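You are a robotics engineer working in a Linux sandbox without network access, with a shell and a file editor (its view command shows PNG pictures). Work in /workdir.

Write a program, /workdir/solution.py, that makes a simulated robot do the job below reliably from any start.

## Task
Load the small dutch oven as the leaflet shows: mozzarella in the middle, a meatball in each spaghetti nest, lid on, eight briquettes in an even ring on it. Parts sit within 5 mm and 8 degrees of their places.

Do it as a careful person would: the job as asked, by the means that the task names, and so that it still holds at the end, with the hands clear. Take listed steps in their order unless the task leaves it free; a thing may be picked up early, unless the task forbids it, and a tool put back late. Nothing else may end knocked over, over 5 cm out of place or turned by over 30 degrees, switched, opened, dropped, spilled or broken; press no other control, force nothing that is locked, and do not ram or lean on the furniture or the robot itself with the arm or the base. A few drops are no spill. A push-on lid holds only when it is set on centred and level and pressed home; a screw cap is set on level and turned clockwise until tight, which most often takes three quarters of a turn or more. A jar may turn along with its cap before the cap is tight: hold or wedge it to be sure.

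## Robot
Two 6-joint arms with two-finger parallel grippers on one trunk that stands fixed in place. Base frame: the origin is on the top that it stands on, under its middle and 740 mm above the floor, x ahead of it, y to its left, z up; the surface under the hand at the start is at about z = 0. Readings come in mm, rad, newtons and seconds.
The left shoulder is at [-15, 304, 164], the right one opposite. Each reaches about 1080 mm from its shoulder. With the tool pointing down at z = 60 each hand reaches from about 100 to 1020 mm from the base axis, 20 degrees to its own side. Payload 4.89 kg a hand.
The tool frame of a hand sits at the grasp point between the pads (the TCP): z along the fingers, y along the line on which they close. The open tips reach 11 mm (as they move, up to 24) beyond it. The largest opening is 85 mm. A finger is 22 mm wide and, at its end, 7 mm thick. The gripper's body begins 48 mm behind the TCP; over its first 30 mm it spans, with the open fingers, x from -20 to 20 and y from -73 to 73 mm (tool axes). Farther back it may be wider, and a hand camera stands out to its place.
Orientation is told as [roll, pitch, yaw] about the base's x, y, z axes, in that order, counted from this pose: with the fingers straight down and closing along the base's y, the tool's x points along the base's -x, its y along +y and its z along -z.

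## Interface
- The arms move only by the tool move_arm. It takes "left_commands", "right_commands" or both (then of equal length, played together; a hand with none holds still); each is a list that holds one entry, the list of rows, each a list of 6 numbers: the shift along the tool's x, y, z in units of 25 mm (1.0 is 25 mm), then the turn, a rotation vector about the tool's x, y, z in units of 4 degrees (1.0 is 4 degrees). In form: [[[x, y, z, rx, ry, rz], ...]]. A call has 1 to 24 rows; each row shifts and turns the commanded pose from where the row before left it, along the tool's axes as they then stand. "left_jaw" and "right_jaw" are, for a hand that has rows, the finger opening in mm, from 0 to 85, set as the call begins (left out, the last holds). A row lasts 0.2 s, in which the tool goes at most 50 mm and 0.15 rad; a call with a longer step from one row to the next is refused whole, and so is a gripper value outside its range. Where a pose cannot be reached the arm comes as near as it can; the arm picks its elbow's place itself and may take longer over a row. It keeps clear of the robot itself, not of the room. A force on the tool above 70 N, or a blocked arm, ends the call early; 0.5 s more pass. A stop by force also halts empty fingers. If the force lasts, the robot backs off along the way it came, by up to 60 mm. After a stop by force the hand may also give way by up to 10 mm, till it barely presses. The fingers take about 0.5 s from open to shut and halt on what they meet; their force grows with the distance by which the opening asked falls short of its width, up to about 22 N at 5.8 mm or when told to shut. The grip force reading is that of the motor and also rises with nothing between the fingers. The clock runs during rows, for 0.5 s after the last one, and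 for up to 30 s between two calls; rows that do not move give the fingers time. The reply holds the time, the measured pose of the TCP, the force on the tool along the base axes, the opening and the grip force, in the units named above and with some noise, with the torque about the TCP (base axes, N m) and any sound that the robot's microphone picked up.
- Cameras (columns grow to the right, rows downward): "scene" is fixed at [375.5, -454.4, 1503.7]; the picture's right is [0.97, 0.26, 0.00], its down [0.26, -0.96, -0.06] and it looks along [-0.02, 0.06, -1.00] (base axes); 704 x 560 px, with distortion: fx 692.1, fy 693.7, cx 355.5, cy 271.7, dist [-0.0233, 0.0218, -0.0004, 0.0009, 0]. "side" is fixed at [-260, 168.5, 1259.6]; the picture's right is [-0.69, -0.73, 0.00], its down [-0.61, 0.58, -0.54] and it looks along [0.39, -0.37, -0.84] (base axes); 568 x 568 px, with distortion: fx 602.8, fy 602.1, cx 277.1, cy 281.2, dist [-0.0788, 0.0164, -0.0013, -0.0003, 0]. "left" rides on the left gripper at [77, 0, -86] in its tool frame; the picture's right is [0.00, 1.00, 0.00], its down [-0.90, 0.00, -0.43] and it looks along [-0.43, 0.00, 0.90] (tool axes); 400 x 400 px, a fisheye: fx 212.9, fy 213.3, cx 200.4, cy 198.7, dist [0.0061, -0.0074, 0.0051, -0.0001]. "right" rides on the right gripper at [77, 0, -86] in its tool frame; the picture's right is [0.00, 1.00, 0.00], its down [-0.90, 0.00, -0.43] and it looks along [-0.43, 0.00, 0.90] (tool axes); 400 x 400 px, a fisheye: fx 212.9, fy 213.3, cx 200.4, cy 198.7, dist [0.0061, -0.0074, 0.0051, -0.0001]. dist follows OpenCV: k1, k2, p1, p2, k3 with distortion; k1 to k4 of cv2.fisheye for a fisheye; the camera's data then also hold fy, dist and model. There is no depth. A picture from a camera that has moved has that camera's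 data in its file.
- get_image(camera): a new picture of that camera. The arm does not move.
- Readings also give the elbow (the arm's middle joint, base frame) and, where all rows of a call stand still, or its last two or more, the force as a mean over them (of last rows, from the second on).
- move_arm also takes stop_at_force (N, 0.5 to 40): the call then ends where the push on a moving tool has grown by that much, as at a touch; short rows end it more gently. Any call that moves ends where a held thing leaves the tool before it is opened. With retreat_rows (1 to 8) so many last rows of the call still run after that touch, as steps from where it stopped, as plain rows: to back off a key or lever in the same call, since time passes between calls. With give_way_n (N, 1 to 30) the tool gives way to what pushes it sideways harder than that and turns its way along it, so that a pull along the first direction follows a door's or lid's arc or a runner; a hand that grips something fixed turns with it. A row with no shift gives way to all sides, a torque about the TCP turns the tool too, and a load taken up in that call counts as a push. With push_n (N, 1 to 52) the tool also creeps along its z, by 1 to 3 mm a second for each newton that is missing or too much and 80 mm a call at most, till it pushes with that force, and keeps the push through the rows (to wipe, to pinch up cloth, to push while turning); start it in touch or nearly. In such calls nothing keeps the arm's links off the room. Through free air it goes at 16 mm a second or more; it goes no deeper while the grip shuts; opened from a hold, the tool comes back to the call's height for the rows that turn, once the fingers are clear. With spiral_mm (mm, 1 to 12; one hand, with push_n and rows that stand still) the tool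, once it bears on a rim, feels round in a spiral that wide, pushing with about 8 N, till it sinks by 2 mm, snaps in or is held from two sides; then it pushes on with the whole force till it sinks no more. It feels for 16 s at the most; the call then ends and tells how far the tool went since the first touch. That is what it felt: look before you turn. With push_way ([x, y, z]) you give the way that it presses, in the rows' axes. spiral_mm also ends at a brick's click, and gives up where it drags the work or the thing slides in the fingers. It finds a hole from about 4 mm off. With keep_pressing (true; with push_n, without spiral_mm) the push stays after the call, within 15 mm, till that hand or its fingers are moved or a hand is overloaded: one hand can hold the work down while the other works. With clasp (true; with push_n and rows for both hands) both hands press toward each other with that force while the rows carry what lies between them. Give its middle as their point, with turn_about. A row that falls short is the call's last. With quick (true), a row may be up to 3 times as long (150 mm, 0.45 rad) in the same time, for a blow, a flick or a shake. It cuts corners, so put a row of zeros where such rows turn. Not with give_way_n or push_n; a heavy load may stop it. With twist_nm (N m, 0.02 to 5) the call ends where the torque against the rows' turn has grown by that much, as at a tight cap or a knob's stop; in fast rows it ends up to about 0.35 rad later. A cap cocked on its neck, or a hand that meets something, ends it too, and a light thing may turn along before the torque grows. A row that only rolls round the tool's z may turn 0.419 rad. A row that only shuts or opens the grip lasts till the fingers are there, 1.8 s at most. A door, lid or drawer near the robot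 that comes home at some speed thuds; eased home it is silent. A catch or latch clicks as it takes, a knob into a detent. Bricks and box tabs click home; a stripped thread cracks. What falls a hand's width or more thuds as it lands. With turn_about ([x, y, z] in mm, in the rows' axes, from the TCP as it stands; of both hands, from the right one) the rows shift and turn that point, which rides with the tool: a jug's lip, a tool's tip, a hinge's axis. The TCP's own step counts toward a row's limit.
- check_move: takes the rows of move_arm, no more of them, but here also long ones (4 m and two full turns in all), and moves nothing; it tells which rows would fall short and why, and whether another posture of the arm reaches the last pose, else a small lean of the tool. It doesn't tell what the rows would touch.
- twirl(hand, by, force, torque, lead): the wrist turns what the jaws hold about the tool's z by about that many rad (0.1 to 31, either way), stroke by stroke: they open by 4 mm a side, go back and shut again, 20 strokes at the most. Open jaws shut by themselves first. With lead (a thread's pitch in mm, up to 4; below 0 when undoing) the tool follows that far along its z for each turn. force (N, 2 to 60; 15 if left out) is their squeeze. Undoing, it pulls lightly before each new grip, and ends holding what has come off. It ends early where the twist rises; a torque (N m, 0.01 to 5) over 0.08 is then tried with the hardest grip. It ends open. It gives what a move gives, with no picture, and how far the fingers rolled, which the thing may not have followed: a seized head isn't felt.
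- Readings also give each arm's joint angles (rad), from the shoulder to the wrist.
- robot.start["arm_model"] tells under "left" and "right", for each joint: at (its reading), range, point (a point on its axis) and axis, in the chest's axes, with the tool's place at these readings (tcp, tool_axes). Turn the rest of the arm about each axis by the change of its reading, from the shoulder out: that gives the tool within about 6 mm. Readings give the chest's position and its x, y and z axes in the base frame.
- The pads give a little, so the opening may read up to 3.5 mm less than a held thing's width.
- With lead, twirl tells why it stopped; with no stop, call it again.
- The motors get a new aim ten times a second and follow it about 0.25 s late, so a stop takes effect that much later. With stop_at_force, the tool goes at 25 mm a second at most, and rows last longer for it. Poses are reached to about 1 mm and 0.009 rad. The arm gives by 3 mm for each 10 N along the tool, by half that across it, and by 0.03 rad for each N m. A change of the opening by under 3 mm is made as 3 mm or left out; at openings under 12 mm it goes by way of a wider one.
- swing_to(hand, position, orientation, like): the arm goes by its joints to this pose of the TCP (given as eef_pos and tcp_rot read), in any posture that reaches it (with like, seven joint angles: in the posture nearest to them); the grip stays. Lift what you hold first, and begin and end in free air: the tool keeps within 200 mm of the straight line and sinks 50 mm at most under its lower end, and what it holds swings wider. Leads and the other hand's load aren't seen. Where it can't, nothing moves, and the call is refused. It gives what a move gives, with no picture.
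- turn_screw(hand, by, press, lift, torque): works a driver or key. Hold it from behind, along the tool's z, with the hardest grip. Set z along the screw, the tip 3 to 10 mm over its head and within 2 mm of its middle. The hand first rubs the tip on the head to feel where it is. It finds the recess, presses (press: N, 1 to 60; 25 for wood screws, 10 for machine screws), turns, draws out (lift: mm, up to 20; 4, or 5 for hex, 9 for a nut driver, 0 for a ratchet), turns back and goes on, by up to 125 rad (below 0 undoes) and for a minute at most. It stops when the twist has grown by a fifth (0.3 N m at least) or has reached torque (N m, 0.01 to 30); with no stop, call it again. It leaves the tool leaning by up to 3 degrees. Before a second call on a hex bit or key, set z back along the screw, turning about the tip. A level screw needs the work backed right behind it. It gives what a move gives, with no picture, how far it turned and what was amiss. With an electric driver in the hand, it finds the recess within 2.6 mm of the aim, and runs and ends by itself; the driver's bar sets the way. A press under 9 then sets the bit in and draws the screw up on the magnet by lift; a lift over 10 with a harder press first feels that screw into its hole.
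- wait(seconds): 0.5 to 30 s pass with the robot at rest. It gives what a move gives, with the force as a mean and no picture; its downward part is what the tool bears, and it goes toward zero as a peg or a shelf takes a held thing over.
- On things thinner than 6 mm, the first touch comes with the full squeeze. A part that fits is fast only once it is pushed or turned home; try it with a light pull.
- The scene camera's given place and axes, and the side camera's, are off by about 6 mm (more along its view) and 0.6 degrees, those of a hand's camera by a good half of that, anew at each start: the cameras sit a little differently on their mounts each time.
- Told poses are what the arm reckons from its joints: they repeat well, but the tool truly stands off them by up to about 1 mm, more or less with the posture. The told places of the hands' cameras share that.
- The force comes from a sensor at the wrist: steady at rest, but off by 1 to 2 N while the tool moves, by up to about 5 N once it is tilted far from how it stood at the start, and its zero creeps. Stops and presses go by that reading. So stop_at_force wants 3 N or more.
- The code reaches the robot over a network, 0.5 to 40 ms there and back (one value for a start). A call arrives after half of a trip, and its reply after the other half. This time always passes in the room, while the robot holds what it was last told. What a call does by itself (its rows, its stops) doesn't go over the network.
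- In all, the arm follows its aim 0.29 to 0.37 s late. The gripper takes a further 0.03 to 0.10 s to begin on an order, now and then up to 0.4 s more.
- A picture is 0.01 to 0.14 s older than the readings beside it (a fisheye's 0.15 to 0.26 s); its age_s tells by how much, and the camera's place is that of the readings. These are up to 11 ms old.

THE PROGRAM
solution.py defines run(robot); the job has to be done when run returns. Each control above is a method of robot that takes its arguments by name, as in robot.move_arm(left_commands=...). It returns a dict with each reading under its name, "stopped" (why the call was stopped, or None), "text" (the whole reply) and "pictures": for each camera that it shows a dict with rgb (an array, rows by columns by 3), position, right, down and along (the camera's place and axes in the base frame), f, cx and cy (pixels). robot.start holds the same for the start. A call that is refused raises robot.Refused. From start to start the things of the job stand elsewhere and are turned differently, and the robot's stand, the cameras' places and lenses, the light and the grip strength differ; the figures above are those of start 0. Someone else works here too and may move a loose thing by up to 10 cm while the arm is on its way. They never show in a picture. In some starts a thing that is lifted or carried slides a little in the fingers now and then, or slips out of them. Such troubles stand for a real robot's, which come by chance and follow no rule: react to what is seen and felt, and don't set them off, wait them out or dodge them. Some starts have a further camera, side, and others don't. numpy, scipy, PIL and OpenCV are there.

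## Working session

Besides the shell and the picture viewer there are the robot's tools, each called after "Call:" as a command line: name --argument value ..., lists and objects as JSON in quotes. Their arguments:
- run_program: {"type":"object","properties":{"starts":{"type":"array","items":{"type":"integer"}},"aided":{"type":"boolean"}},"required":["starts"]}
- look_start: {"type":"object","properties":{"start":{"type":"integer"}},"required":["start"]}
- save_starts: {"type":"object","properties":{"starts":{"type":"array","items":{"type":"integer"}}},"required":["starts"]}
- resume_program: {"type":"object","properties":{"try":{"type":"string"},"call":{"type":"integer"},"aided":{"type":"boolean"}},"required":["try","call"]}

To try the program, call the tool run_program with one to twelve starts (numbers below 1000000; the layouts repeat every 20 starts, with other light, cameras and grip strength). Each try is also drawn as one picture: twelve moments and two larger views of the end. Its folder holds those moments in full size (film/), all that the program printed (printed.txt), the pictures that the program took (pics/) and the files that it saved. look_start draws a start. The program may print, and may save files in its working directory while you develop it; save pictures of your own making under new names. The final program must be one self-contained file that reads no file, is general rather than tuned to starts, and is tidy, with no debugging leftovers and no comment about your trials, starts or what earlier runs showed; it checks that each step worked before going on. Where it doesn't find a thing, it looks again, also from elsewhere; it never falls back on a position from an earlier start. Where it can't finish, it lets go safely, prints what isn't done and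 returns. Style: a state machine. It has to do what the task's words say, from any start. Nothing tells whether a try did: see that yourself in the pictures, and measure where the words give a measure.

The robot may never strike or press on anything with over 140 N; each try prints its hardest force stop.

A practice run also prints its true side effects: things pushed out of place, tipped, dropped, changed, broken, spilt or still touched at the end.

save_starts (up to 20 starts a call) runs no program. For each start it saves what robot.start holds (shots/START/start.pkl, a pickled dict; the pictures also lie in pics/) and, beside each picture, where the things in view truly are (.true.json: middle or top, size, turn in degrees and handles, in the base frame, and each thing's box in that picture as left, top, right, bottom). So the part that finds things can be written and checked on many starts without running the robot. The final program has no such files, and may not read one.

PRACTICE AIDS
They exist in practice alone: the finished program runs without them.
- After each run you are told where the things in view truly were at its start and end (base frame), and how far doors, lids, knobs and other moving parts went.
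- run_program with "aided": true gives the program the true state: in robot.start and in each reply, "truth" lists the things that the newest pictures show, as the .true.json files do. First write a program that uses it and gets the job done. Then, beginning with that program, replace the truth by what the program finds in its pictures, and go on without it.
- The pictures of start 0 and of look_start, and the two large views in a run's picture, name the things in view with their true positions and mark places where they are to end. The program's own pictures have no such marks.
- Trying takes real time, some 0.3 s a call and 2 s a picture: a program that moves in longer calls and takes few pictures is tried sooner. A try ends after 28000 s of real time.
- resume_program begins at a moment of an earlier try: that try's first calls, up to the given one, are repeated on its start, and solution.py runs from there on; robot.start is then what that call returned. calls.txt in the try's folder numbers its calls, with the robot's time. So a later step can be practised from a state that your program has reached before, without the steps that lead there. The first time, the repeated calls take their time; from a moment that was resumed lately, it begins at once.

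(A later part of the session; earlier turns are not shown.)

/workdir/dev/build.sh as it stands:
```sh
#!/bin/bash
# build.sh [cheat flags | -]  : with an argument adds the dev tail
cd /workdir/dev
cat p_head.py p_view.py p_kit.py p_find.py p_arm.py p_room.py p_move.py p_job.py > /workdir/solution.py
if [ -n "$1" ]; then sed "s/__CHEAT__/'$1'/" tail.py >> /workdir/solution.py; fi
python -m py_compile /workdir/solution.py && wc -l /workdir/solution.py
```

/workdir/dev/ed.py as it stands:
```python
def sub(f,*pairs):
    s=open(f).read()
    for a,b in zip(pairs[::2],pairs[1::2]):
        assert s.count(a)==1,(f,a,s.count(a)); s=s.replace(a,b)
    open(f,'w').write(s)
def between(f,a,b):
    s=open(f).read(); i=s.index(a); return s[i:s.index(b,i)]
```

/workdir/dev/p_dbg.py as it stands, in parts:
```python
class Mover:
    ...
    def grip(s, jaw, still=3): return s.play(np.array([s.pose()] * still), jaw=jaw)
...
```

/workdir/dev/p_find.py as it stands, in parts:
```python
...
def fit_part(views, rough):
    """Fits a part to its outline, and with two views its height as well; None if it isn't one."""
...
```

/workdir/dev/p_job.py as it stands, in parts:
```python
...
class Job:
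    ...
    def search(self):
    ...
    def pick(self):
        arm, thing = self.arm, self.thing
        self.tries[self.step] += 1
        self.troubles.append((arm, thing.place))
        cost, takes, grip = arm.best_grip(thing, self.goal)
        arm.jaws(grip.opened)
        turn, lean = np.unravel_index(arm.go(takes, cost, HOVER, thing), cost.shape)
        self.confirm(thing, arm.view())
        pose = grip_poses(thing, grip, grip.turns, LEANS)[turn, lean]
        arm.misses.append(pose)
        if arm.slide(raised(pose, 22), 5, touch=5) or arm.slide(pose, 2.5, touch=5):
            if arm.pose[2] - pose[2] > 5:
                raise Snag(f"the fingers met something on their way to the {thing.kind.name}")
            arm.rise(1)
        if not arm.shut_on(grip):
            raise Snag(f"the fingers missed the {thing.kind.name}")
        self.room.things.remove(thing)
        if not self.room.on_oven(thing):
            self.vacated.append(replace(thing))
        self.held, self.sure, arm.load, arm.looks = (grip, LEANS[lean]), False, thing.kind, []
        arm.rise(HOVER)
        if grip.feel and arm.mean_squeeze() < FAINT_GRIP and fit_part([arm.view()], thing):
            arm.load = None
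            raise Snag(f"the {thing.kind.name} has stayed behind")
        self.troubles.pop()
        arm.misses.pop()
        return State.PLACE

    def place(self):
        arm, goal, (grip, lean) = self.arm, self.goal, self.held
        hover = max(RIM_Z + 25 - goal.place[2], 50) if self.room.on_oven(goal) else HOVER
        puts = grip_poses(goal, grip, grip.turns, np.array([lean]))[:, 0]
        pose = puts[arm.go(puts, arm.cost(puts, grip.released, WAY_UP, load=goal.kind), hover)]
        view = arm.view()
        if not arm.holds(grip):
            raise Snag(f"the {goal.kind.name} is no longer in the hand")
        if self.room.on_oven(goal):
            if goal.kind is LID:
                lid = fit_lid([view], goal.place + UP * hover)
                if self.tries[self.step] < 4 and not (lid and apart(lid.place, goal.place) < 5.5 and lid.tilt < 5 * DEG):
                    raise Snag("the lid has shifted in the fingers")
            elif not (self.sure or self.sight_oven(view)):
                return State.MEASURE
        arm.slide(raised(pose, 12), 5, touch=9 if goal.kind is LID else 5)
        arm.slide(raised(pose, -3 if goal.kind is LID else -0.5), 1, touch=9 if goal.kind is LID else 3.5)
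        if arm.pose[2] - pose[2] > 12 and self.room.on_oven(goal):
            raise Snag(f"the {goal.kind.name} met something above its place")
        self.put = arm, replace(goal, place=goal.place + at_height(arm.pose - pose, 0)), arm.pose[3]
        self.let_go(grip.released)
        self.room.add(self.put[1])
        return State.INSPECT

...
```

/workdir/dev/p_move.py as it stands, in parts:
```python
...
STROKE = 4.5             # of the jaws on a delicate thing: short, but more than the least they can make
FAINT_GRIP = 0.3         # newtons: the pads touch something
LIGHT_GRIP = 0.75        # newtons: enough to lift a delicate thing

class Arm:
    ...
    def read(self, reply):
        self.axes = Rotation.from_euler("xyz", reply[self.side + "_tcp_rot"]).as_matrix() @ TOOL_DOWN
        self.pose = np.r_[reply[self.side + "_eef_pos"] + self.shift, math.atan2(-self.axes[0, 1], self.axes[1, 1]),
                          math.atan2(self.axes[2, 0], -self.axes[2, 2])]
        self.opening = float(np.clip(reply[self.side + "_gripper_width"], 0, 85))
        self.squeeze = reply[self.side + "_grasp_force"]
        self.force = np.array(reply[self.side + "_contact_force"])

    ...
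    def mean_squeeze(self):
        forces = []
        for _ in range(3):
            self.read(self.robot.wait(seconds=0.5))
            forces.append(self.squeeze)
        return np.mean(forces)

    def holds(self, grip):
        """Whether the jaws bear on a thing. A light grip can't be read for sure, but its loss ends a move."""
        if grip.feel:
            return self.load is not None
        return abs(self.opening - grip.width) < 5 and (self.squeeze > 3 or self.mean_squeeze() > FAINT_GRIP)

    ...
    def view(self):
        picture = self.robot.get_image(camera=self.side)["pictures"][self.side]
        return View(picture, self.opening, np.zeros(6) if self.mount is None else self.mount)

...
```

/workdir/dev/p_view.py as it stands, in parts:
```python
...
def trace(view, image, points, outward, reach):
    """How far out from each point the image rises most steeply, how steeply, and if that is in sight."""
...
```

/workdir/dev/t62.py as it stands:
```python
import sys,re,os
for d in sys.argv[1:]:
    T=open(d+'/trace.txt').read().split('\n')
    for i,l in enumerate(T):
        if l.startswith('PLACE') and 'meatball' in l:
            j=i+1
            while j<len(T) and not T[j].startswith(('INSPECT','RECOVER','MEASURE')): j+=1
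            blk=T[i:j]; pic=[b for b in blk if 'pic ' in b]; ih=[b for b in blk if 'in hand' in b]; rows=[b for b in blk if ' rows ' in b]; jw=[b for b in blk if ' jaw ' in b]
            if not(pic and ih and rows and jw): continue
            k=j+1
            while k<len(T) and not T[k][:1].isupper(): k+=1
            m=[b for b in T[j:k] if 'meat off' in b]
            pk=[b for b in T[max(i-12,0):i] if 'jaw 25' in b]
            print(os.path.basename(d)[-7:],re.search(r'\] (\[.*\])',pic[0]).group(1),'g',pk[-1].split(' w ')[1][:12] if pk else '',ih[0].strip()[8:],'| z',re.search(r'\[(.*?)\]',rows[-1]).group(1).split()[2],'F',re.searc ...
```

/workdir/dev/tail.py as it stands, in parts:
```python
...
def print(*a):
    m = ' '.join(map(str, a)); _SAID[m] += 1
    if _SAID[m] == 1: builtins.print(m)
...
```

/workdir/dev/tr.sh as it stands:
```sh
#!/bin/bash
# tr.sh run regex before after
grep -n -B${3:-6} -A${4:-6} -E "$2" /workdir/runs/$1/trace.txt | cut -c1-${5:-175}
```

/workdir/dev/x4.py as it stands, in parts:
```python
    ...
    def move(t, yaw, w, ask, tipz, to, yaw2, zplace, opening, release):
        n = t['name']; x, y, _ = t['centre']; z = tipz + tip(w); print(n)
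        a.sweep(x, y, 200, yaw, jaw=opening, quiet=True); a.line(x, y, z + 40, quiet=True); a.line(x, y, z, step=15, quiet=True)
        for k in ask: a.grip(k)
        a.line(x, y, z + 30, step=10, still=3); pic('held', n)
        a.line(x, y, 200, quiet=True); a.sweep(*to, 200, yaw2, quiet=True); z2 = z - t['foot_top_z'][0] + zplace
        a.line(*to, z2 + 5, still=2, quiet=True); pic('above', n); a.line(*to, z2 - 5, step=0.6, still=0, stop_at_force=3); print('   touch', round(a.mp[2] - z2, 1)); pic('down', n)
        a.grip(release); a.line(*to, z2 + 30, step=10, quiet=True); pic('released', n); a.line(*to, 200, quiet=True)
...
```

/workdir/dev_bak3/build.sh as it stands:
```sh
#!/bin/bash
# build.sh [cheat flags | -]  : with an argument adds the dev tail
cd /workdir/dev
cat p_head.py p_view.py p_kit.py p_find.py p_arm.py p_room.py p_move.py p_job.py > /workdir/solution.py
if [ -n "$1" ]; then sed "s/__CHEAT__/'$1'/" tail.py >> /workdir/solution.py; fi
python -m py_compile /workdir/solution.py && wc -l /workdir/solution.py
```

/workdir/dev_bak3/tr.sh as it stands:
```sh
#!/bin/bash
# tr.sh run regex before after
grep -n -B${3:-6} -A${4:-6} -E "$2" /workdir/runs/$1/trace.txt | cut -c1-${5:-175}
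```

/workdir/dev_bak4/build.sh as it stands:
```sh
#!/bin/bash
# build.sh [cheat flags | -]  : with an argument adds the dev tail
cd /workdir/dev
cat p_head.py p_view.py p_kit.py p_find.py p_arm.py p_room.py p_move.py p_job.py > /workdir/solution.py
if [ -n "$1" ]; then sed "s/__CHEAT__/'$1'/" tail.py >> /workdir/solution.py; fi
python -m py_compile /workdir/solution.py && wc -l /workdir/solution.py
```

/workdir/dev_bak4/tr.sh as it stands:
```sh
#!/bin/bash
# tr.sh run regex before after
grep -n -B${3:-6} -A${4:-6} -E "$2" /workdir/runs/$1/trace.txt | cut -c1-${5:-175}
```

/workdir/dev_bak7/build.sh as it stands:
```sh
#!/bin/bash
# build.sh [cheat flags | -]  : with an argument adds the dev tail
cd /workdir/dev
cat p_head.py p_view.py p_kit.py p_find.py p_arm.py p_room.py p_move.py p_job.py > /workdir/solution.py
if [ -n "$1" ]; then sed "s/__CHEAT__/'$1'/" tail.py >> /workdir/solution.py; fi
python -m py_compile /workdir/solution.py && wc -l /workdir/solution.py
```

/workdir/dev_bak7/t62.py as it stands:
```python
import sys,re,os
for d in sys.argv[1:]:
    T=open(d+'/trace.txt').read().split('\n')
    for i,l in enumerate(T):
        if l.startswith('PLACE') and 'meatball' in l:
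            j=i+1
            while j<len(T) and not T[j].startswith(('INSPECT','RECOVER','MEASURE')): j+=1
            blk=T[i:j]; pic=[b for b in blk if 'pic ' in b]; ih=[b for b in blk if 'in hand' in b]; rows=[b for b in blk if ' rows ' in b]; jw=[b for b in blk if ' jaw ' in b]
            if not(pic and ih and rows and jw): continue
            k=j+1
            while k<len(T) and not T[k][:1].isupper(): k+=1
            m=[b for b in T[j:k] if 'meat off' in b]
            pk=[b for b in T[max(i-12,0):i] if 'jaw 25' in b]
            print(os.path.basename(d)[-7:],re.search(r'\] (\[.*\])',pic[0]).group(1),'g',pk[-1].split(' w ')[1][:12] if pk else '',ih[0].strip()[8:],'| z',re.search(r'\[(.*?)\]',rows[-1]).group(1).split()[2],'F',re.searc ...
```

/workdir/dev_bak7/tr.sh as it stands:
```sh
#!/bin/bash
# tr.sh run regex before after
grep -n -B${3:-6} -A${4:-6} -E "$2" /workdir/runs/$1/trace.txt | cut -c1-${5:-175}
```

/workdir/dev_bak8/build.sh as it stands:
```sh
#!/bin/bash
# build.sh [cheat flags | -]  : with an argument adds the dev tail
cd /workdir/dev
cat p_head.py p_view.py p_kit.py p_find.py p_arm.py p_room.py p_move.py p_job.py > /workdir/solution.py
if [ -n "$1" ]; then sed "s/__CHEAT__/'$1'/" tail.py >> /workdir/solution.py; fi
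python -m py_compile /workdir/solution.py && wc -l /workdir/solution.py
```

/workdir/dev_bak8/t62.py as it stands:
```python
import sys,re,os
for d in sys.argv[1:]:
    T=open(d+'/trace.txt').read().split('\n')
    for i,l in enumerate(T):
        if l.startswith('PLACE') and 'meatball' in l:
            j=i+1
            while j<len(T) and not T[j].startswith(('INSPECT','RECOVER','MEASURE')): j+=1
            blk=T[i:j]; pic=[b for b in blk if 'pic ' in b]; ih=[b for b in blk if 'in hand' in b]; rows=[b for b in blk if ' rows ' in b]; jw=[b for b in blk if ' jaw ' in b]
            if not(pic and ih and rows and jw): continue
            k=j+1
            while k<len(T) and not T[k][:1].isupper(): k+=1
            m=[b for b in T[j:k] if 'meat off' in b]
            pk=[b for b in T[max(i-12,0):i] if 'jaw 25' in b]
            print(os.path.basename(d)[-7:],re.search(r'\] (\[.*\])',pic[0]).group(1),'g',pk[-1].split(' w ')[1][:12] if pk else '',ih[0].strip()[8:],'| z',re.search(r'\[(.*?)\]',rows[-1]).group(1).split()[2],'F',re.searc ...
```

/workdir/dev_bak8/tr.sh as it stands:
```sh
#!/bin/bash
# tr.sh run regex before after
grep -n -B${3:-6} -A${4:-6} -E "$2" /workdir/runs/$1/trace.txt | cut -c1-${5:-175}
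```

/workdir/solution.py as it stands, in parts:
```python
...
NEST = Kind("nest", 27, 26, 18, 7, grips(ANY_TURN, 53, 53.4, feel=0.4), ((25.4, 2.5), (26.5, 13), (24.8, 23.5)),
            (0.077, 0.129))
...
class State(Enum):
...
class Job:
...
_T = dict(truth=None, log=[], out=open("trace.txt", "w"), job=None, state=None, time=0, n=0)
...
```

```bash
cd /workdir/dev; ./tr.sh 036_start109 "SNAG" 12 3; python3 t62.py ../runs/036_start* 2>/dev/null | cut -c1-150
```

```text
157-      nest off goal [ 0.4 -0.   0. ]  q0.93 err [-0.3 -0.4  0.4] 
158-      nest off goal [-0.6 -0.8  0. ]  q0.97 err [-0.2 -1.6  0.4] 
159-APPROACH t=316 call=210 right meatball
160-    pic 22 call 213 right [195.1  24.8  96.7] [30.3 12.5]
161-   thing [147.2  -2.5   4. ] q1.00 err [-0.8 -1.5 -0. ]
162-PICK t=326 call=213 right meatball
163-      214 jaw 39.00 [195.6  25.6  96.7] F [0.5 0.3 0.2] w 38.8 g 0.0  
164-    pic 23 call 217 right [146.7  -1.7  76.1] [179.8  -0.3]
165-      218 rows 4 [148.2  -1.6  61.4] F [0.2 0.5 0.4] w 38.8 g 0.1  
166-      219 rows 10 [147.4  -1.5  41.2] F [ 0.1 -0.1 -0.2] w 38.8 g 0.0  
167-      220 jaw 25.00 [147.4  -1.5  41.3] F [ 0.1 -0.3  0.1] w 28.0 g 8.2  
168-      221 rows 5 [147.4  -1.5  75.6] F [ 0.2  0.2 -0.7] w 24.8 g 0.1 stopped in row 5 (right hand): the held thing left the tool; the comma 
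169:   SNAG stopped in row 5 (right hand): the held thing left the tool; the commanded pose is now the measured one
170-   thing [147.2  -2.4   3.7] q1.00 err [-0.8 -1.4 -0.3]
171-RECOVER t=342 call=221 right meatball
172-      223 jaw 29.80 [147.5  -1.4  75.5] F [ 0.4  0.3 -0.8] w 29.5 g 0.1  
tart103 [14.7 -0.1] g 28.0 g 9.7   [ 0.8 -0.5  0.5] tilt 0 | z 82.4 F [ 0.1 -0.1  1.1]   |  [-0.3  0.3  0. ]   []
tart103 [15.   6.7] g 30.0 g 17.8  [-0.4 -1.2  0.9] tilt 1 | z 83.7 F [ 0.4  0.3 -0.1]   |  [-0.2  0.2  0. ]   []
tart103 [15.1  6.9] g 28.8 g 10.3  [ 1.  -1.2  0.1] tilt 1 | z 84.1 F [ 0.1 -0.2  0. ]   |  [-0.2  0.2  0. ]   []
tart104 [-45.1   0.1] g 28.0 g 10.3  [-0.1  0.7  0.4] tilt 0 | z 83.2 F [0.3 0.4 0.4]   |  [0.6 0.4 0. ]   []
tart104 [-15.4   7.2] g 27.5 g 9.9   [ 0.  -0.1  0.5] tilt 1 | z 84. F [-0.1  0.5  0.3]   |  [0.6 0.2 0. ]   []
tart104 [-75.2   6.5] g 28.8 g 14.0  [0.1 1.1 0.6] tilt 0 | z 83.2 F [-0.3  1.2  0.1]   |  [0.6 0.4 0. ]   []
tart105 [-29.9   6.8] g 29.1 g 11.4  [-0.3  0.1  0.9] tilt 2 | z 83.5 F [ 0.5 -0.7  2.9]   |  [-1.2  0.9  0. ]   []
tart105 [-74.9  14.2] g 28.8 g 10.2  [ 0.7  1.2 -0.2] tilt 0 | z 84.8 F [0.1 0.2 1.2]   |  [-0.8  0.8  0. ]   []
tart105 [-0.1 20.7] g 29.6 g 12.7  [-0.2  0.1  0.2] tilt 0 | z 85.1 F [ 0.4 -0.4  0.2]   |  [-1.1  0.6  0. ]   []
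tart106 [0.1 7.3] g 28.1 g 6.1   [0.4 0.5 0.1] tilt 0 | z 83.3 F [-0.7 -1.2  2. ]   |  [0.5 0.3 0. ]   []
tart106 [0.3 6.9] g 28.9 g 8.1   [1.2 0.5 1.3] tilt 2 | z 83.9 F [ 0.  -0.8  0.7]   |  [0.3 0.4 0. ]   []
tart106 [-14.8  14. ] g 28.9 g 7.9   [ 0.4 -0.5  0.7] tilt 1 | z 85. F [ 0.  -1.   0.1]   |  [0.5 0.4 0. ]   []
tart107 [-60.   -0.2] g 28.3 g 9.8   [ 1.9 -1.1  0.5] tilt 0 | z 83.1 F [-0.3 -0.4  1.2] T |  [1.  1.3 0. ]   []
tart107 [-165.4   -6.8] g 29.3 g 11.6  [-0.6 -0.4  1. ] tilt 2 | z 84.7 F [ 0.1 -0.2  0.5]   |  [0.4 1.5 0. ]   []
tart107 [-165.    -7.1] g 28.8 g 12.0  [0.5 0.1 1.9] tilt 152 | z 84.3 F [ 0.1 -0.6  0.5]   |  [0.8 1.4 0. ]   []
tart108 [-14.7   7.3] g 28.5 g 15.5  [ 0.3  0.8 -0.3] tilt 1 | z 84.1 F [0.3 0.3 0.6]   |  [1.2 0.7 0. ]   []
tart108 [0.1 7.1] g 29.4 g 20.5  [0.8 1.  0.6] tilt 1 | z 83.7 F [ 0.7 -0.1  1. ]   |  [-0.7  1.5  0. ]   []
tart108 [-15.    7.1] g 28.2 g 11.9  [0.2 0.3 1.6] tilt 1 | z 83.6 F [0.5 0.2 0.1]   |  [1.1 0.8 0. ]   []
tart109 [89.9 -0.1] g 28.8 g 12.7  [-1.5 -0.3 -0. ] tilt 112 | z 83.2 F [ 0.6  0.5 -0.5]   |  [0.8 0.7 0. ]   ['TILT113']
tart109 [60.1  0.5] g 28.8 g 13.5  [-1.1  0.4 -0.2] tilt 1 | z 83. F [0.7 0.5 0.2]   |  [0.8 0.5 0. ]   ['TILT113']
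tart109 [44.6  7.4] g 30.4 g 16.7  [-1.8  0.6 -0.3] tilt 0 | z 83. F [0.2 0.9 0.5]   |  [0.7 0.6 0. ]   ['TILT113']
tart110 [-44.9   7.1] g 29.9 g 13.0  [-0.2 -1.1 -0.2] tilt 1 | z 84.2 F [ 0.5 -0.5  0.2]   |  [-0.2 -0.3  0. ]   []
tart110 [-75.2  13.8] g 28.8 g 11.8  [ 0.5 -0.2 -0. ] tilt 0 | z 84.8 F [ 0.6 -0.4  0.7]   |  [-0.3 -0.   0. ]   []
tart110 [-60.2 -14.1] g 28.4 g 8.3   [-0.7 -0.4  1. ] tilt 1 | z 84.6 F [0.3 0.  1.4] T |  [ 0.2 -0.3  0. ]   []
tart111 [15.  -0.1] g 28.9 g 6.3   [-0.1  1.4  0.5] tilt 0 | z 82.9 F [-0.6  0.   1.6] T |  [0.2 0.  0. ]   []
tart111 [29.8  7.2] g 30.4 g 10.0  [-0.5  0.6  0.2] tilt 1 | z 83.8 F [ 1.6 -0.9  3.9]   |  [-0.  0.  0.]   []
tart111 [14.5  7. ] g 28.5 g 6.4   [-1.2  0.6  0.4] tilt 0 | z 83.8 F [-0.3 -0.9  1.9]   |  [0.2 0.1 0. ]   []
tart112 [-15.    7.3] g 27.9 g 8.3   [1.5 0.8 0.5] tilt 1 | z 83.5 F [-0.3  0.  -0.2]   |  [-0.1  0.1  0. ]   []
tart112 [-0.1 13.8] g 30.0 g 14.2  [0.5 1.  0.7] tilt 1 | z 84.7 F [-0.7 -0.1  0.1]   |  [-1.2  0.5  0. ]   []
tart112 [-0.2 21. ] g 28.8 g 11.0  [ 1.   0.1 -0.5] tilt 1 | z 84.7 F [-0.8 -0.4  0.1]   |  [-0.2  0.2  0. ]   []
tart113 [-74.8  -0. ] g 28.9 g 10.4  [ 0.7  0.3 -0. ] tilt 0 | z 82.9 F [-0.4 -0.1  0.3]   |  [ 0.1 -0.5  0. ]   []
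tart113 [-74.8   6.9] g 28.3 g 8.7   [0.5 0.1 0.1] tilt 1 | z 83.4 F [-0.3 -0.2  0.4]   |  [ 0.3 -0.4  0. ]   []
tart113 [-74.9   7.2] g 30.0 g 13.1  [-0.7  0.3  0.5] tilt 1 | z 84.2 F [-0.5 -0.2  0.1]   |  [ 0.2 -0.6  0. ]   []
tart114 [-14.8   6.8] g 27.8 g 4.4   [-0.5 -0.6  0.6] tilt 0 | z 84.1 F [0.1 0.8 0.5]   |  [0.2 1.2 0. ]   []
tart114 [-0.  14.4] g 29.6 g 8.4   [ 0.3 -0.4 -0.2] tilt 1 | z 84.1 F [-1.2  1.2  2.2]   |  [0.4 1.3 0. ]   []
tart114 [-15.   14.2] g 28.5 g 6.2   [-0.3 -1.3 -0.5] tilt 0 | z 84.5 F [-0.7  0.7  1.3]   |  [0.2 1.3 0. ]   []
```

```bash
cd /workdir/dev; cat > t71.py <<'E'
import sys,re,os
kind=sys.argv[1]; out=[]
for d in sys.argv[2:]:
    T=open(d+'/trace.txt').read().split('\n')
    for i,l in enumerate(T):
        if l.startswith('PICK') and kind in l:
            j=i+1
            while not T[j][:1].isupper(): j+=1
            blk=T[i:j]; seq=[]; ask=None; after=None; lean=None
            for n,b in enumerate(blk):
                if m:=re.search(r'jaw (\S+)',b): ask=float(m.group(1))
                if (m:=re.search(r'pic .*\] \[ *(\S+) +(\S+) *\]',b)) and lean is None: lean=float(m.group(2))
                if m:=re.search(r'squeeze (\S+) w (\S+)',b):
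                    if 'jaw' in blk[n-1]: seq.append((ask,float(m.group(1))))
                    else: after=float(m.group(1))
            if not seq: continue
            k=j+1
            while not T[k][:1].isupper(): k+=1
            ih=[np for np in T[j:k] if 'in hand' in np]
            ok='BEHIND' if any('behind' in b for b in blk) else 'LEFT' if any('left the tool' in b for b in T[i:k]) else 'ok' if ih and max(abs(float(x)) for x in re.search(r'\[(.*)\]',ih[0]).group(1).split())<10 else 'LOST'
            g=[b.split(' g ')[1].split()[0] for b in T[j:k] if ' rows ' in b]
            first=next((a for a,f in seq if f>0.3),None)
            out.append((seq[-1][1],'%-9s %-6s lean %3.0f ask %.1f under %.1f after %s g %s | %s'%(os.path.basename(d)[:3]+'_'+d.split('start')[1],ok,lean,seq[-1][0],first-seq[-1][0],after,','.join(g),' '.join('%.1f'%f for a,f in seq[-8:]))))
for f,l in sorted(out): print(l)
E
python3 t71.py nest ../runs/03[56]_start*; python3 t71.py mozz ../runs/03[56]_start* | cut -c1-100
```

```text
035_80    ok     lean   7 ask 52.0 under 1.0 after None g 0.8,1.0 | 0.2 0.5 0.1 0.0 0.7 0.8
036_104   BEHIND lean  14 ask 50.6 under 0.0 after 0.13 g  | 0.1 0.1 0.0 0.0 0.1 0.1 0.0 0.8
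036_104   BEHIND lean  20 ask 49.9 under 1.5 after 0.13 g  | 0.1 0.6 0.5 0.4 0.4 0.5 0.6 0.8
035_86    ok     lean  14 ask 52.6 under 0.0 after None g 1.3,1.1 | 0.0 0.0 0.8
036_108   BEHIND lean   7 ask 50.6 under 0.0 after 0.13 g  | 0.1 0.1 0.0 0.0 0.1 0.2 0.1 0.8
036_108   BEHIND lean  21 ask 51.4 under 0.0 after 0.03 g  | 0.1 0.0 0.0 0.1 0.1 0.8
035_91    LOST   lean   0 ask 50.2 under 0.0 after None g 0.0,0.1 | 0.0 0.0 0.1 0.1 0.1 0.0 0.1 0.8
036_107   BEHIND lean  -7 ask 49.8 under 2.4 after 0.0 g  | 0.5 0.4 0.1 0.2 0.2 0.4 0.0 0.8
036_111   ok     lean   0 ask 52.5 under 0.9 after 0.47 g 1.4,0.7 | 0.3 0.1 0.1 0.8
036_112   ok     lean   7 ask 49.5 under 3.9 after 0.5 g 1.0,0.7 | 0.1 0.1 0.5 0.1 0.0 0.6 0.2 0.8
035_102   LOST   lean   7 ask 50.2 under 0.0 after None g 0.0,0.1 | 0.0 0.0 0.0 0.0 0.0 0.1 0.3 0.9
035_102   ok     lean  14 ask 53.4 under 0.0 after None g 0.4,0.6 | 0.9
036_106   ok     lean -14 ask 49.7 under 0.9 after 1.17 g 1.0,1.0 | 0.1 0.0 0.0 0.1 0.7 0.1 0.0 0.9
036_112   ok     lean   0 ask 51.4 under 0.0 after 0.53 g 0.1,0.5 | 0.1 0.0 0.3 0.1 0.0 0.9
035_80    ok     lean  14 ask 52.9 under 0.5 after None g 1.3,1.6 | 0.7 0.2 0.9
035_86    LOST   lean -14 ask 49.2 under 3.0 after None g 0.0,0.1 | 0.3 0.2 0.3 0.4 0.7 0.6 0.2 0.9
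035_86    ok     lean -14 ask 51.4 under 0.0 after None g 1.0,1.6 | 0.1 0.1 0.1 0.1 0.0 0.9
036_110   ok     lean  14 ask 53.0 under 0.0 after 1.37 g 1.2,1.0 | 0.2 0.9
035_83    ok     lean  14 ask 52.2 under 0.0 after None g 1.0,0.8 | 0.2 0.1 0.1 0.9
035_99    ok     lean   7 ask 50.8 under 0.6 after None g 0.4,1.3 | 0.1 0.0 0.0 0.0 0.4 0.4 0.2 0.9
036_105   BEHIND lean   7 ask 49.4 under 0.0 after 0.0 g  | 0.1 0.1 0.1 0.1 0.1 0.0 0.1 0.9
036_105   BEHIND lean -21 ask 50.4 under 1.0 after 0.1 g  | 0.1 0.1 0.0 0.3 0.5 0.2 0.1 0.9
036_107   ok     lean -21 ask 52.6 under 0.0 after 1.3 g 1.7,0.7 | 0.0 0.0 0.9
036_112   ok     lean  21 ask 52.6 under 0.0 after 1.13 g 0.5,0.5 | 0.2 0.1 0.9
036_113   ok     lean   7 ask 50.9 under 0.5 after 0.83 g 1.5,0.9 | 0.0 0.1 0.1 0.1 0.0 0.6 0.1 0.9
036_105   ok     lean -14 ask 52.5 under 0.9 after 1.03 g 1.5,0.9 | 0.3 0.1 0.0 1.0
036_113   ok     lean  14 ask 52.2 under 0.0 after 0.7 g 1.0,1.4 | 0.1 0.1 0.0 1.0
035_86    ok     lean   7 ask 48.7 under 0.7 after None g 1.1,1.6 | 0.1 0.1 0.1 0.5 0.7 0.4 0.0 1.0
035_91    ok     lean  14 ask 53.4 under 0.0 after None g 0.7,0.6 | 1.0
035_83    ok     lean  -0 ask 50.9 under 0.5 after None g 1.1,0.7 | 0.2 0.1 0.2 0.1 0.1 0.7 0.2 1.0
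035_99    ok     lean  14 ask 52.9 under 0.5 after None g 0.8,1.3 | 0.4 0.0 1.0
036_106   ok     lean  -7 ask 50.9 under 0.5 after 1.27 g 1.1,1.1 | 0.1 0.1 0.1 0.1 0.1 0.7 0.1 1.0
036_108   LOST   lean -14 ask 50.6 under 0.0 after 1.33 g 0.0,0.3 | 0.1 0.1 0.1 0.1 0.1 0.2 0.1 1.0
036_108   ok     lean  21 ask 52.6 under 0.0 after 1.07 g 0.7,1.2 | 0.0 0.0 1.0
036_113   ok     lean   0 ask 52.2 under 0.0 after 1.07 g 0.9,1.2 | 0.1 0.0 0.1 1.0
036_114   ok     lean -14 ask 52.5 under 0.9 after 1.1 g 0.7,1.8 | 0.5 0.1 0.0 1.1
035_98    ok     lean  -7 ask 52.2 under 0.0 after None g 0.9,1.1 | 0.0 0.1 0.0 1.1
036_104   ok     lean   0 ask 50.6 under 0.0 after 1.23 g 0.8,1.1 | 0.0 0.0 0.1 0.1 0.1 0.3 0.2 1.1
036_111   ok     lean  -7 ask 53.4 under 0.0 after 1.13 g 0.8,1.0 | 1.1
035_102   ok     lean   0 ask 50.4 under 1.0 after None g 1.1,1.4 | 0.1 0.1 0.1 0.4 0.4 0.0 0.1 1.1
035_77    ok     lean   7 ask 51.0 under 0.0 after None g 1.3,1.4 | 0.0 0.1 0.0 0.1 0.0 0.1 1.1
035_83    ok     lean  -7 ask 52.5 under 0.9 after None g 1.3,0.7 | 0.6 0.1 0.1 1.1
036_104   ok     lean  28 ask 50.6 under 0.0 after 1.73 g 1.5,0.7 | 0.0 0.1 0.1 0.1 0.0 0.3 0.2 1.1
036_105   ok     lean  14 ask 52.8 under 0.6 after 1.23 g 1.7,1.1 | 0.5 0.5 0.2 1.1
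036_109   ok     lean  14 ask 52.5 under 0.9 after 1.57 g 1.4,1.5 | 0.5 0.1 0.1 1.1
035_98    ok     lean  -7 ask 52.2 under 0.0 after None g 1.8,1.2 | 0.1 0.0 0.0 1.2
035_99    ok     lean   0 ask 50.4 under 1.8 after None g 1.1,0.8 | 0.0 0.3 0.0 0.1 0.7 0.3 0.1 1.2
036_107   ok     lean  -7 ask 51.4 under 0.0 after 0.83 g 1.4,1.1 | 0.0 0.0 0.0 0.1 0.1 1.2
035_80    ok     lean  -7 ask 51.0 under 0.0 after None g 1.3,1.1 | 0.1 0.1 0.1 0.1 0.2 0.0 1.2
036_108   ok     lean   0 ask 52.6 under 0.0 after 0.97 g 0.1,1.5 | 0.1 0.0 1.2
036_111   ok     lean  14 ask 52.6 under 0.0 after 1.17 g 1.1,1.0 | 0.3 0.1 1.2
036_108   ok     lean  21 ask 52.6 under 0.0 after 0.93 g 1.7,1.0 | 0.1 0.1 1.2
036_104   ok     lean -21 ask 50.8 under 0.6 after 1.27 g 1.3,1.5 | 0.1 0.0 0.1 0.0 0.4 0.5 0.2 1.3
036_110   ok     lean  14 ask 52.5 under 0.9 after 1.0 g 0.6,0.8 | 0.5 0.0 0.1 1.3
036_103   ok     lean   0 ask 51.0 under 0.0 after 1.27 g 1.4,1.1 | 0.1 0.1 0.0 0.1 0.1 0.1 1.3
036_105   ok     lean  14 ask 51.7 under 0.5 after 1.33 g 1.9,1.3 | 0.1 0.0 0.1 0.4 0.1 1.3
035_86    LOST   lean  14 ask 52.6 under 0.0 after None g 0.1,0.0 | 0.1 0.1 1.3
035_91    ok     lean  -0 ask 53.0 under 0.0 after None g 1.4,1.2 | 0.1 1.3
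036_114   ok     lean  -7 ask 51.3 under 1.7 after 1.13 g 0.9,0.7 | 0.0 0.4 0.1 0.0 0.2 0.1 1.3
036_103   ok     lean  14 ask 52.1 under 0.9 after 1.1 g 1.6,1.0 | 0.0 0.5 0.2 0.1 1.4
036_110   ok     lean   7 ask 52.6 under 0.0 after 1.17 g 1.3,1.0 | 0.3 0.1 1.4
036_107   ok     lean   0 ask 52.2 under 0.0 after 1.27 g 1.6,1.2 | 0.1 0.0 0.0 1.4
036_114   ok     lean   7 ask 49.8 under 0.0 after 1.6 g 1.2,1.4 | 0.0 0.1 0.1 0.2 0.0 0.3 0.1 1.4
035_98    ok     lean   7 ask 51.4 under 0.0 after None g 0.9,1.8 | 0.1 0.1 0.1 0.3 0.2 1.5
035_91    ok     lean   7 ask 52.6 under 0.0 after None g 0.6,1.3 | 0.0 0.0 1.5
036_103   ok     lean  -7 ask 52.5 under 0.9 after 1.33 g 0.9,2.1 | 0.6 0.1 0.1 1.5
036_106   ok     lean   7 ask 49.4 under 0.0 after 1.33 g 1.3,1.1 | 0.0 0.0 0.1 0.0 0.1 0.0 0.0 1.6
035_77    ok     lean  21 ask 52.5 under 0.9 after None g 1.1,1.4 | 0.4 0.1 0.1 1.6
036_109   ok     lean   0 ask 52.4 under 1.0 after 1.2 g 1.5,1.5 | 0.4 0.1 0.5 0.2 1.6
035_77    ok     lean   0 ask 50.6 under 0.0 after None g 1.6,1.5 | 0.1 0.1 0.1 0.1 0.0 0.1 0.1 1.7
036_109   ok     lean  -0 ask 50.6 under 0.0 after 1.8 g 2.0,2.4 | 0.0 0.0 0.1 0.0 0.1 0.1 0.0 1.8
035_102   LEFT   lean  21 ask 48.9 under 1.7 after None g 1.0,1.0 | 0.2 0.3 0.1 0.7 0.2 0.7 0.7 2.2
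036_108   ok     lean   7 ask 35.0 under 0.0 after 0.93 g 0.6,0.5 | 0.8
036_111   ok     lean   7 ask 35.0 under 0.0 after 0.9 g 1.2,1.0 | 0.8
036_109   ok     lean  14 ask 35.0 under 0.0 after 1.03 g 1.0,0.7 | 0.9
036_113   ok     lean  21 ask 35.0 under 0.0 after 0.5 g 0.8,0.0 | 0.9
035_80    ok     lean   7 ask 35.0 under 0.0 after None g 0.7,0.9 | 1.0
035_77    ok     lean   7 ask 35.0 under 0.0 after None g 0.3,1.2 | 1.0
035_83    ok     lean   7 ask 34.9 under 0.1 after None g 1.2,0.4 | 0.5 0.4 1.1
036_105   ok     lean  28 ask 35.0 under 0.0 after 0.67 g 1.5,0.6 | 1.1
036_106   ok     lean   7 ask 34.5 under 0.5 after 1.03 g 1.5,1.1 | 0.4 0.1 0.1 1.2
036_114   ok     lean   7 ask 34.8 under 0.2 after 1.23 g 0.8,1.1 | 0.5 0.0 1.2
036_104   ok     lean  28 ask 34.8 under 0.2 after 1.3 g 1.5,1.7 | 0.6 0.2 1.3
035_86    ok     lean   7 ask 34.7 under 0.3 after None g 1.3,1.7 | 0.4 0.4 0.0 1.4
036_107   ok     lean   7 ask 34.8 under 0.2 after 1.47 g 1.0,1.8 | 0.6 0.2 1.4
036_110   ok     lean  21 ask 35.0 under 0.0 after 1.33 g 1.6,1.4 | 0.4 1.4
036_112   ok     lean   7 ask 34.7 under 0.3 after 1.13 g 1.5,1.8 | 0.5 0.3 0.1 1.5
035_102   ok     lean   7 ask 34.8 under 0.2 after None g 1.6,1.2 | 0.6 0.2 1.5
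035_91    ok     lean   7 ask 34.9 under 0.1 after None g 1.8,1.1 | 0.6 0.5 0.4 1.6
035_98    ok     lean  14 ask 34.9 under 0.1 after None g 1.4,1.4 | 0.7 0.5 1.6
035_99    ok     lean  21 ask 34.9 under 0.1 after None g 1.0,1.4 | 0.7 0.5 1.6
036_103   ok     lean   7 ask 34.9 under 0.1 after 1.53 g 1.5,1.3 | 0.7 0.4 1.6
```

View /workdir/runs/036_start109/film.png

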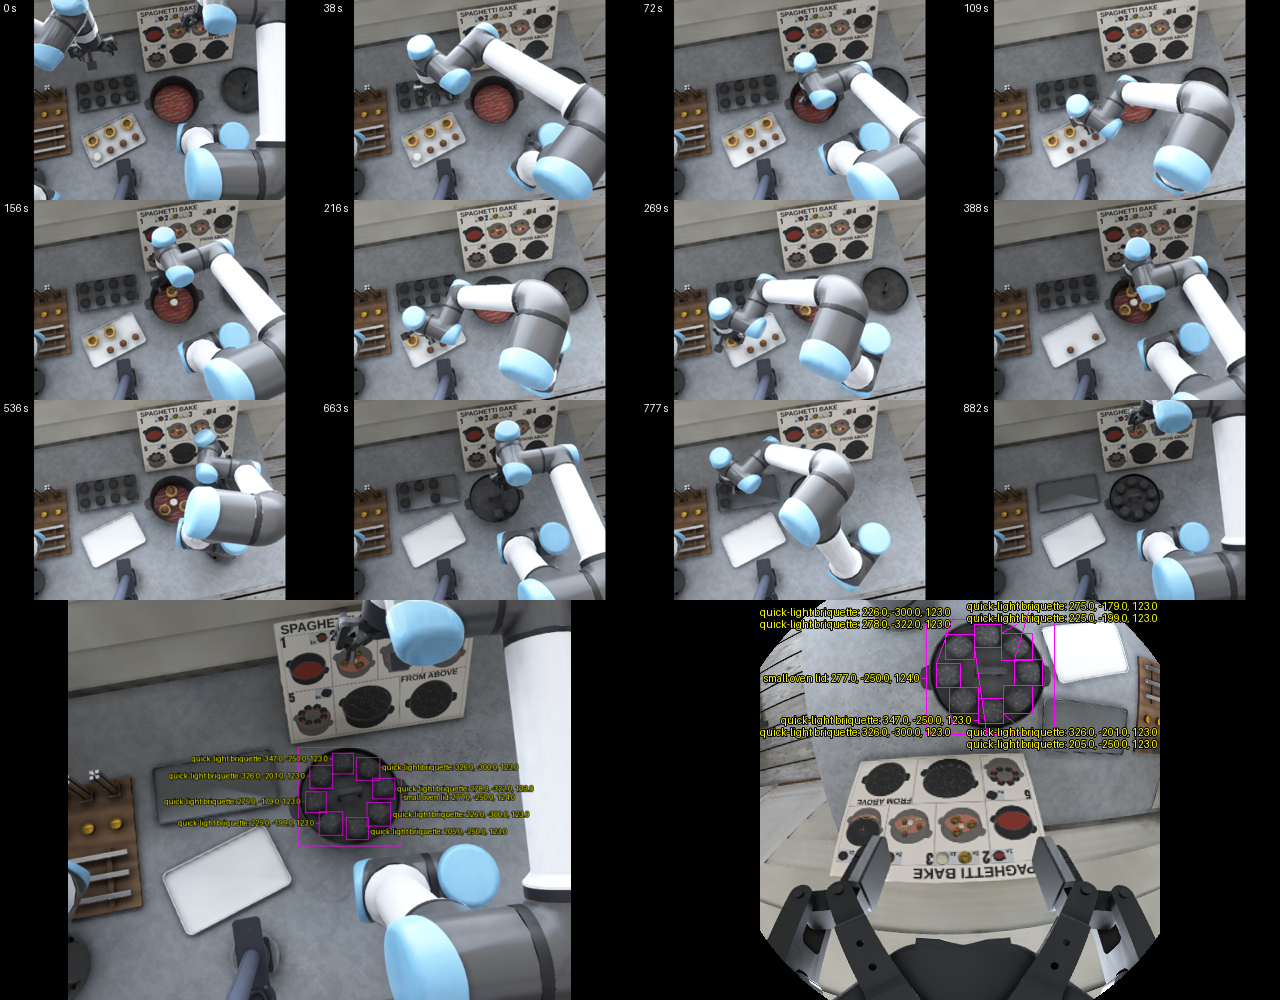

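```bash
cd /workdir/dev; ./tr.sh 035_start102 "left the tool" 8 12 200
```

```text
187-        mean squeeze 0.73 w 50.0
188-      269 jaw 54.00 [ 247.4 -285.7   35. ] F [ 0.6  0.4 -0.4] w 54.0 g 0.0  
189-      270 jaw 49.50 [ 247.4 -285.6   35.1] F [0.7 0.3 0.5] w 50.0 g 0.1  
190-        mean squeeze 0.17 w 50.0
191-      274 jaw 53.60 [ 247.4 -285.6   35. ] F [0.8 0.3 0.1] w 54.0 g 0.2  
192-      275 jaw 49.10 [ 247.5 -285.5   35.3] F [0.9 0.4 1.4] w 49.6 g 0.6  
193-        mean squeeze 0.67 w 49.2
194-      279 jaw 53.50 [ 247.5 -285.5   34.3] F [ 1.1  0.2 -0.1] w 53.2 g 0.1  
195:      280 jaw 49.00 [ 247.6 -285.5   34.5] F [0.1 0.3 1. ] w 49.6 g 0.8 stopped in row 4 (right hand): the held thing left the tool; the comma 
196-        mean squeeze 0.73 w 50.0
197-      284 jaw 53.40 [ 247.6 -285.5   34.5] F [ 0.6  0.5 -0.3] w 54.0 g 0.0  
198-      285 jaw 48.90 [ 247.6 -285.4   34.6] F [ 0.9 -0.1  0.7] w 49.6 g 2.4  
199-        mean squeeze 2.17 w 49.6
200-   thing [ 245.  -289.1    4.4] q0.97 err [-1.   0.9  0.4]
201-PLACE t=402 call=289 right nest
202-    pic 21 call 293 right [ 302.8 -457.7  159.9] [-44.7  20.9]
203-   in hand [-0.  -0.   1.5] tilt 3 
204-      294 rows 18 [ 302.  -457.8   76.2] F [-0.6  1.3  0.4] w 49.2 g 1.0  
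205-      295 rows 14 [ 303.  -458.1   64.2] F [-0.4  0.5  1.7] w 49.2 g 1.0  
206-      296 jaw 57.50 [ 303.1 -458.2   63.4] F [-0.6  0.   1.1] w 58.0 g 0.0  
207-INSPECT t=423 call=298 right nest
```

```bash
cd /workdir/dev; python3 - <<'E'
from ed import *
sub('p_job.py','''        if grip.feel and arm.mean_squeeze() < FAINT_GRIP and fit_part([arm.view()], thing):
            arm.load = None
            raise''','''        if not arm.holds(grip):
            raise''')
sub('p_move.py','''FAINT_GRIP = 0.3         # newtons: the pads touch something
LIGHT_GRIP = 0.75        # newtons''','''FAINT_GRIP = 0.25        # newtons: the pads touch something
LIGHT_GRIP = 1.1         # newtons''')
sub('p_move.py','''        """Whether the jaws bear on a thing. A light grip can't be read for sure, but its loss ends a move."""
        if grip.feel:
            return self.load is not None
        return abs(self.opening - grip.width) < 5 and''','''        """Whether the jaws bear on a thing of the right width."""
        return abs(self.opening - grip.width) < 6 and''')
E
grep -n "mean_squeeze\|grasp_force" fake.py | head; ./build.sh -; timeout 500 python3 fake.py 3 10 2>&1 | tail -5
```

```text
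20:            r[k+'_eef_pos']=a['p'].copy(); r[k+'_tcp_rot']=Rotation.from_matrix(a['R']@TOOL_DOWN).as_euler('xyz'); r[k+'_gripper_width']=a['w']; r[k+'_grasp_force']=10. if a['held'] else 0.; r[k+'_contact_force']=[0,0,0]; r[k+'_torque']=[0,0,0]
1740 /workdir/solution.py
3 OK  t=614 calls=294 pics=71 states=72 cpu=51 ev 0 
10 OK  t=650 calls=302 pics=75 states=73 cpu=36 ev 0 
```

```bash
cd /workdir/dev; ./build.sh -; cat >> ../solution.py <<'E'
_ap = Job.approach
def _ap2(self):
    s = _ap(self)
    if s is State.PICK and self.thing.kind is NEST and not _T.get('flipped'):
        _T['flipped'] = True
        return State.TURN
    return s
Job.approach = _ap2
E
```

```text
1740 /workdir/solution.py
```

Call:
run_program --starts '[104,106]' --aided true

```text
start 104: the program ran to its end; ended at 1236 s after 801 calls; force stops 0; side effects: none; picture: runs/037_start104/film.png
truly, at the start (base frame, mm): small oven lid middle [316.0, -404.0, 26.0], turned -39.0 degrees; mozzarella piece middle [138.0, 273.0, 15.0], turned 114.0 degrees; spaghetti nest middle [205.0, 294.0, 17.0], turned -66.0 degrees; frozen meatball middle [162.0, 218.0, 18.0], turned -66.0 degrees; spaghetti nest middle [238.0, 219.0, 17.0], turned 4.0 degrees; frozen meatball middle [187.0, 163.0, 18.0], turned 34.0 degrees; spaghetti nest middle [272.0, 144.0, 17.0], turned 74.0 degrees; frozen meatball middle [211.0, 108.0, 18.0], turned 134.0 degrees; quick-light briquette middle [438.0, 321.0, 17.0], turned -91.0 degrees; quick-light briquette middle [436.0, 253.0, 17.0], turned -87.0 degrees; quick-light briquette middle [434.0, 185.0, 17.0], turned -94.0 degrees; quick-light briquette middle [431.0, 117.0, 17.0], turned -97.0 degrees; quick-light briquette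 middle [506.0, 318.0, 17.0], turned -99.0 degrees; quick-light briquette middle [504.0, 250.0, 17.0], turned -98.0 degrees; quick-light briquette middle [502.0, 182.0, 17.0], turned -93.0 degrees; quick-light briquette middle [499.0, 114.0, 17.0], turned -99.0 degrees
truly, at the end (base frame, mm): small oven lid middle [324.0, -99.0, 124.0], turned 90.0 degrees; mozzarella piece middle [325.0, -100.0, 44.0], turned 113.0 degrees; spaghetti nest middle [299.0, -146.0, 46.0], turned 38.0 degrees; frozen meatball middle [298.0, -147.0, 58.0], turned -21.0 degrees; spaghetti nest middle [299.0, -55.0, 46.0], turned 13.0 degrees; frozen meatball middle [298.0, -55.0, 58.0], turned 48.0 degrees; spaghetti nest middle [377.0, -99.0, 46.0], turned 118.0 degrees; frozen meatball middle [377.0, -100.0, 58.0], turned 134.0 degrees; quick-light briquette middle [395.0, -101.0, 123.0], turned -91.0 degrees; quick-light briquette middle [375.0, -148.0, 123.0], turned 45.0 degrees; quick-light briquette middle [325.0, -172.0, 123.0], turned -90.0 degrees; quick-light briquette middle [272.0, -151.0, 123.0], turned 135.0 degrees; quick-light briquette middle [375.0, -50.0, 123.0], turned 45.0 degrees; quick-light briquette middle [323.0, -28.0, 123.0], turned 180.0 degrees; quick-light briquette middle [276.0, -49.0, 123.0], turned 44.0 degrees; quick-light briquette middle [252.0, -100.0, 123.0], turned 180.0 degrees
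turn: the fingers missed the nest
place: the nest is no longer in the hand
The oven is loaded.
time 1236 calls 801 pics 85 cpu 78 snags 2 retries {1: 3} repeats []

start 106: the program ran to its end; ended at 1045 s after 656 calls; force stops 0; side effects: none; picture: runs/037_start106/film.png
truly, at the start (base frame, mm): small oven lid middle [236.0, -814.0, 26.0], turned 116.0 degrees; mozzarella piece middle [167.0, -115.0, 15.0], turned 106.0 degrees; spaghetti nest middle [237.0, -104.0, 17.0], turned -74.0 degrees; frozen meatball middle [184.0, -173.0, 18.0], turned -74.0 degrees; spaghetti nest middle [259.0, -183.0, 17.0], turned -4.0 degrees; frozen meatball middle [200.0, -231.0, 18.0], turned 26.0 degrees; spaghetti nest middle [281.0, -262.0, 17.0], turned 66.0 degrees; frozen meatball middle [216.0, -288.0, 18.0], turned 126.0 degrees; quick-light briquette middle [418.0, -85.0, 17.0], turned -89.0 degrees; quick-light briquette middle [418.0, -153.0, 17.0], turned -85.0 degrees; quick-light briquette middle [418.0, -221.0, 17.0], turned -92.0 degrees; quick-light briquette middle [417.0, -289.0, 17.0], turned -95.0 degrees; quick-light briquette middle [486.0, -85.0, 17.0], turned -97.0 degrees; quick-light briquette middle [486.0, -153.0, 17.0], turned -96.0 degrees; quick-light briquette middle [486.0, -221.0, 17.0], turned -91.0 degrees; quick-light briquette middle [485.0, -289.0, 17.0], turned -97.0 degrees
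truly, at the end (base frame, mm): small oven lid middle [327.0, -500.0, 124.0], turned 90.0 degrees; mozzarella piece middle [326.0, -500.0, 44.0], turned 30.0 degrees; spaghetti nest middle [299.0, -453.0, 46.0], turned -103.0 degrees; frozen meatball middle [378.0, -500.0, 58.0], turned -150.0 degrees; spaghetti nest middle [379.0, -500.0, 46.0], turned -110.0 degrees; frozen meatball middle [299.0, -544.0, 57.0], turned 109.0 degrees; spaghetti nest middle [299.0, -544.0, 46.0], turned 141.0 degrees; frozen meatball middle [298.0, -453.0, 58.0], turned 81.0 degrees; quick-light briquette middle [397.0, -500.0, 123.0], turned -90.0 degrees; quick-light briquette middle [254.0, -499.0, 123.0], turned 90.0 degrees; quick-light briquette middle [377.0, -550.0, 123.0], turned 135.0 degrees; quick-light briquette middle [275.0, -550.0, 123.0], turned 135.0 degrees; quick-light briquette middle [375.0, -450.0, 123.0], turned 135.0 degrees; quick-light briquette middle [276.0, -448.0, 123.0], turned 45.0 degrees; quick-light briquette middle [326.0, -428.0, 123.0], turned 0.0 degrees; quick-light briquette middle [326.0, -571.0, 123.0], turned -180.0 degrees
turn: there is no free way for the right arm
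pick: the nest has stayed behind
pick: the meatball isn't where it was
The oven is loaded.
time 1045 calls 656 pics 82 cpu 80 snags 3 retries {1: 2, 3: 2, 5: 2} repeats []
```

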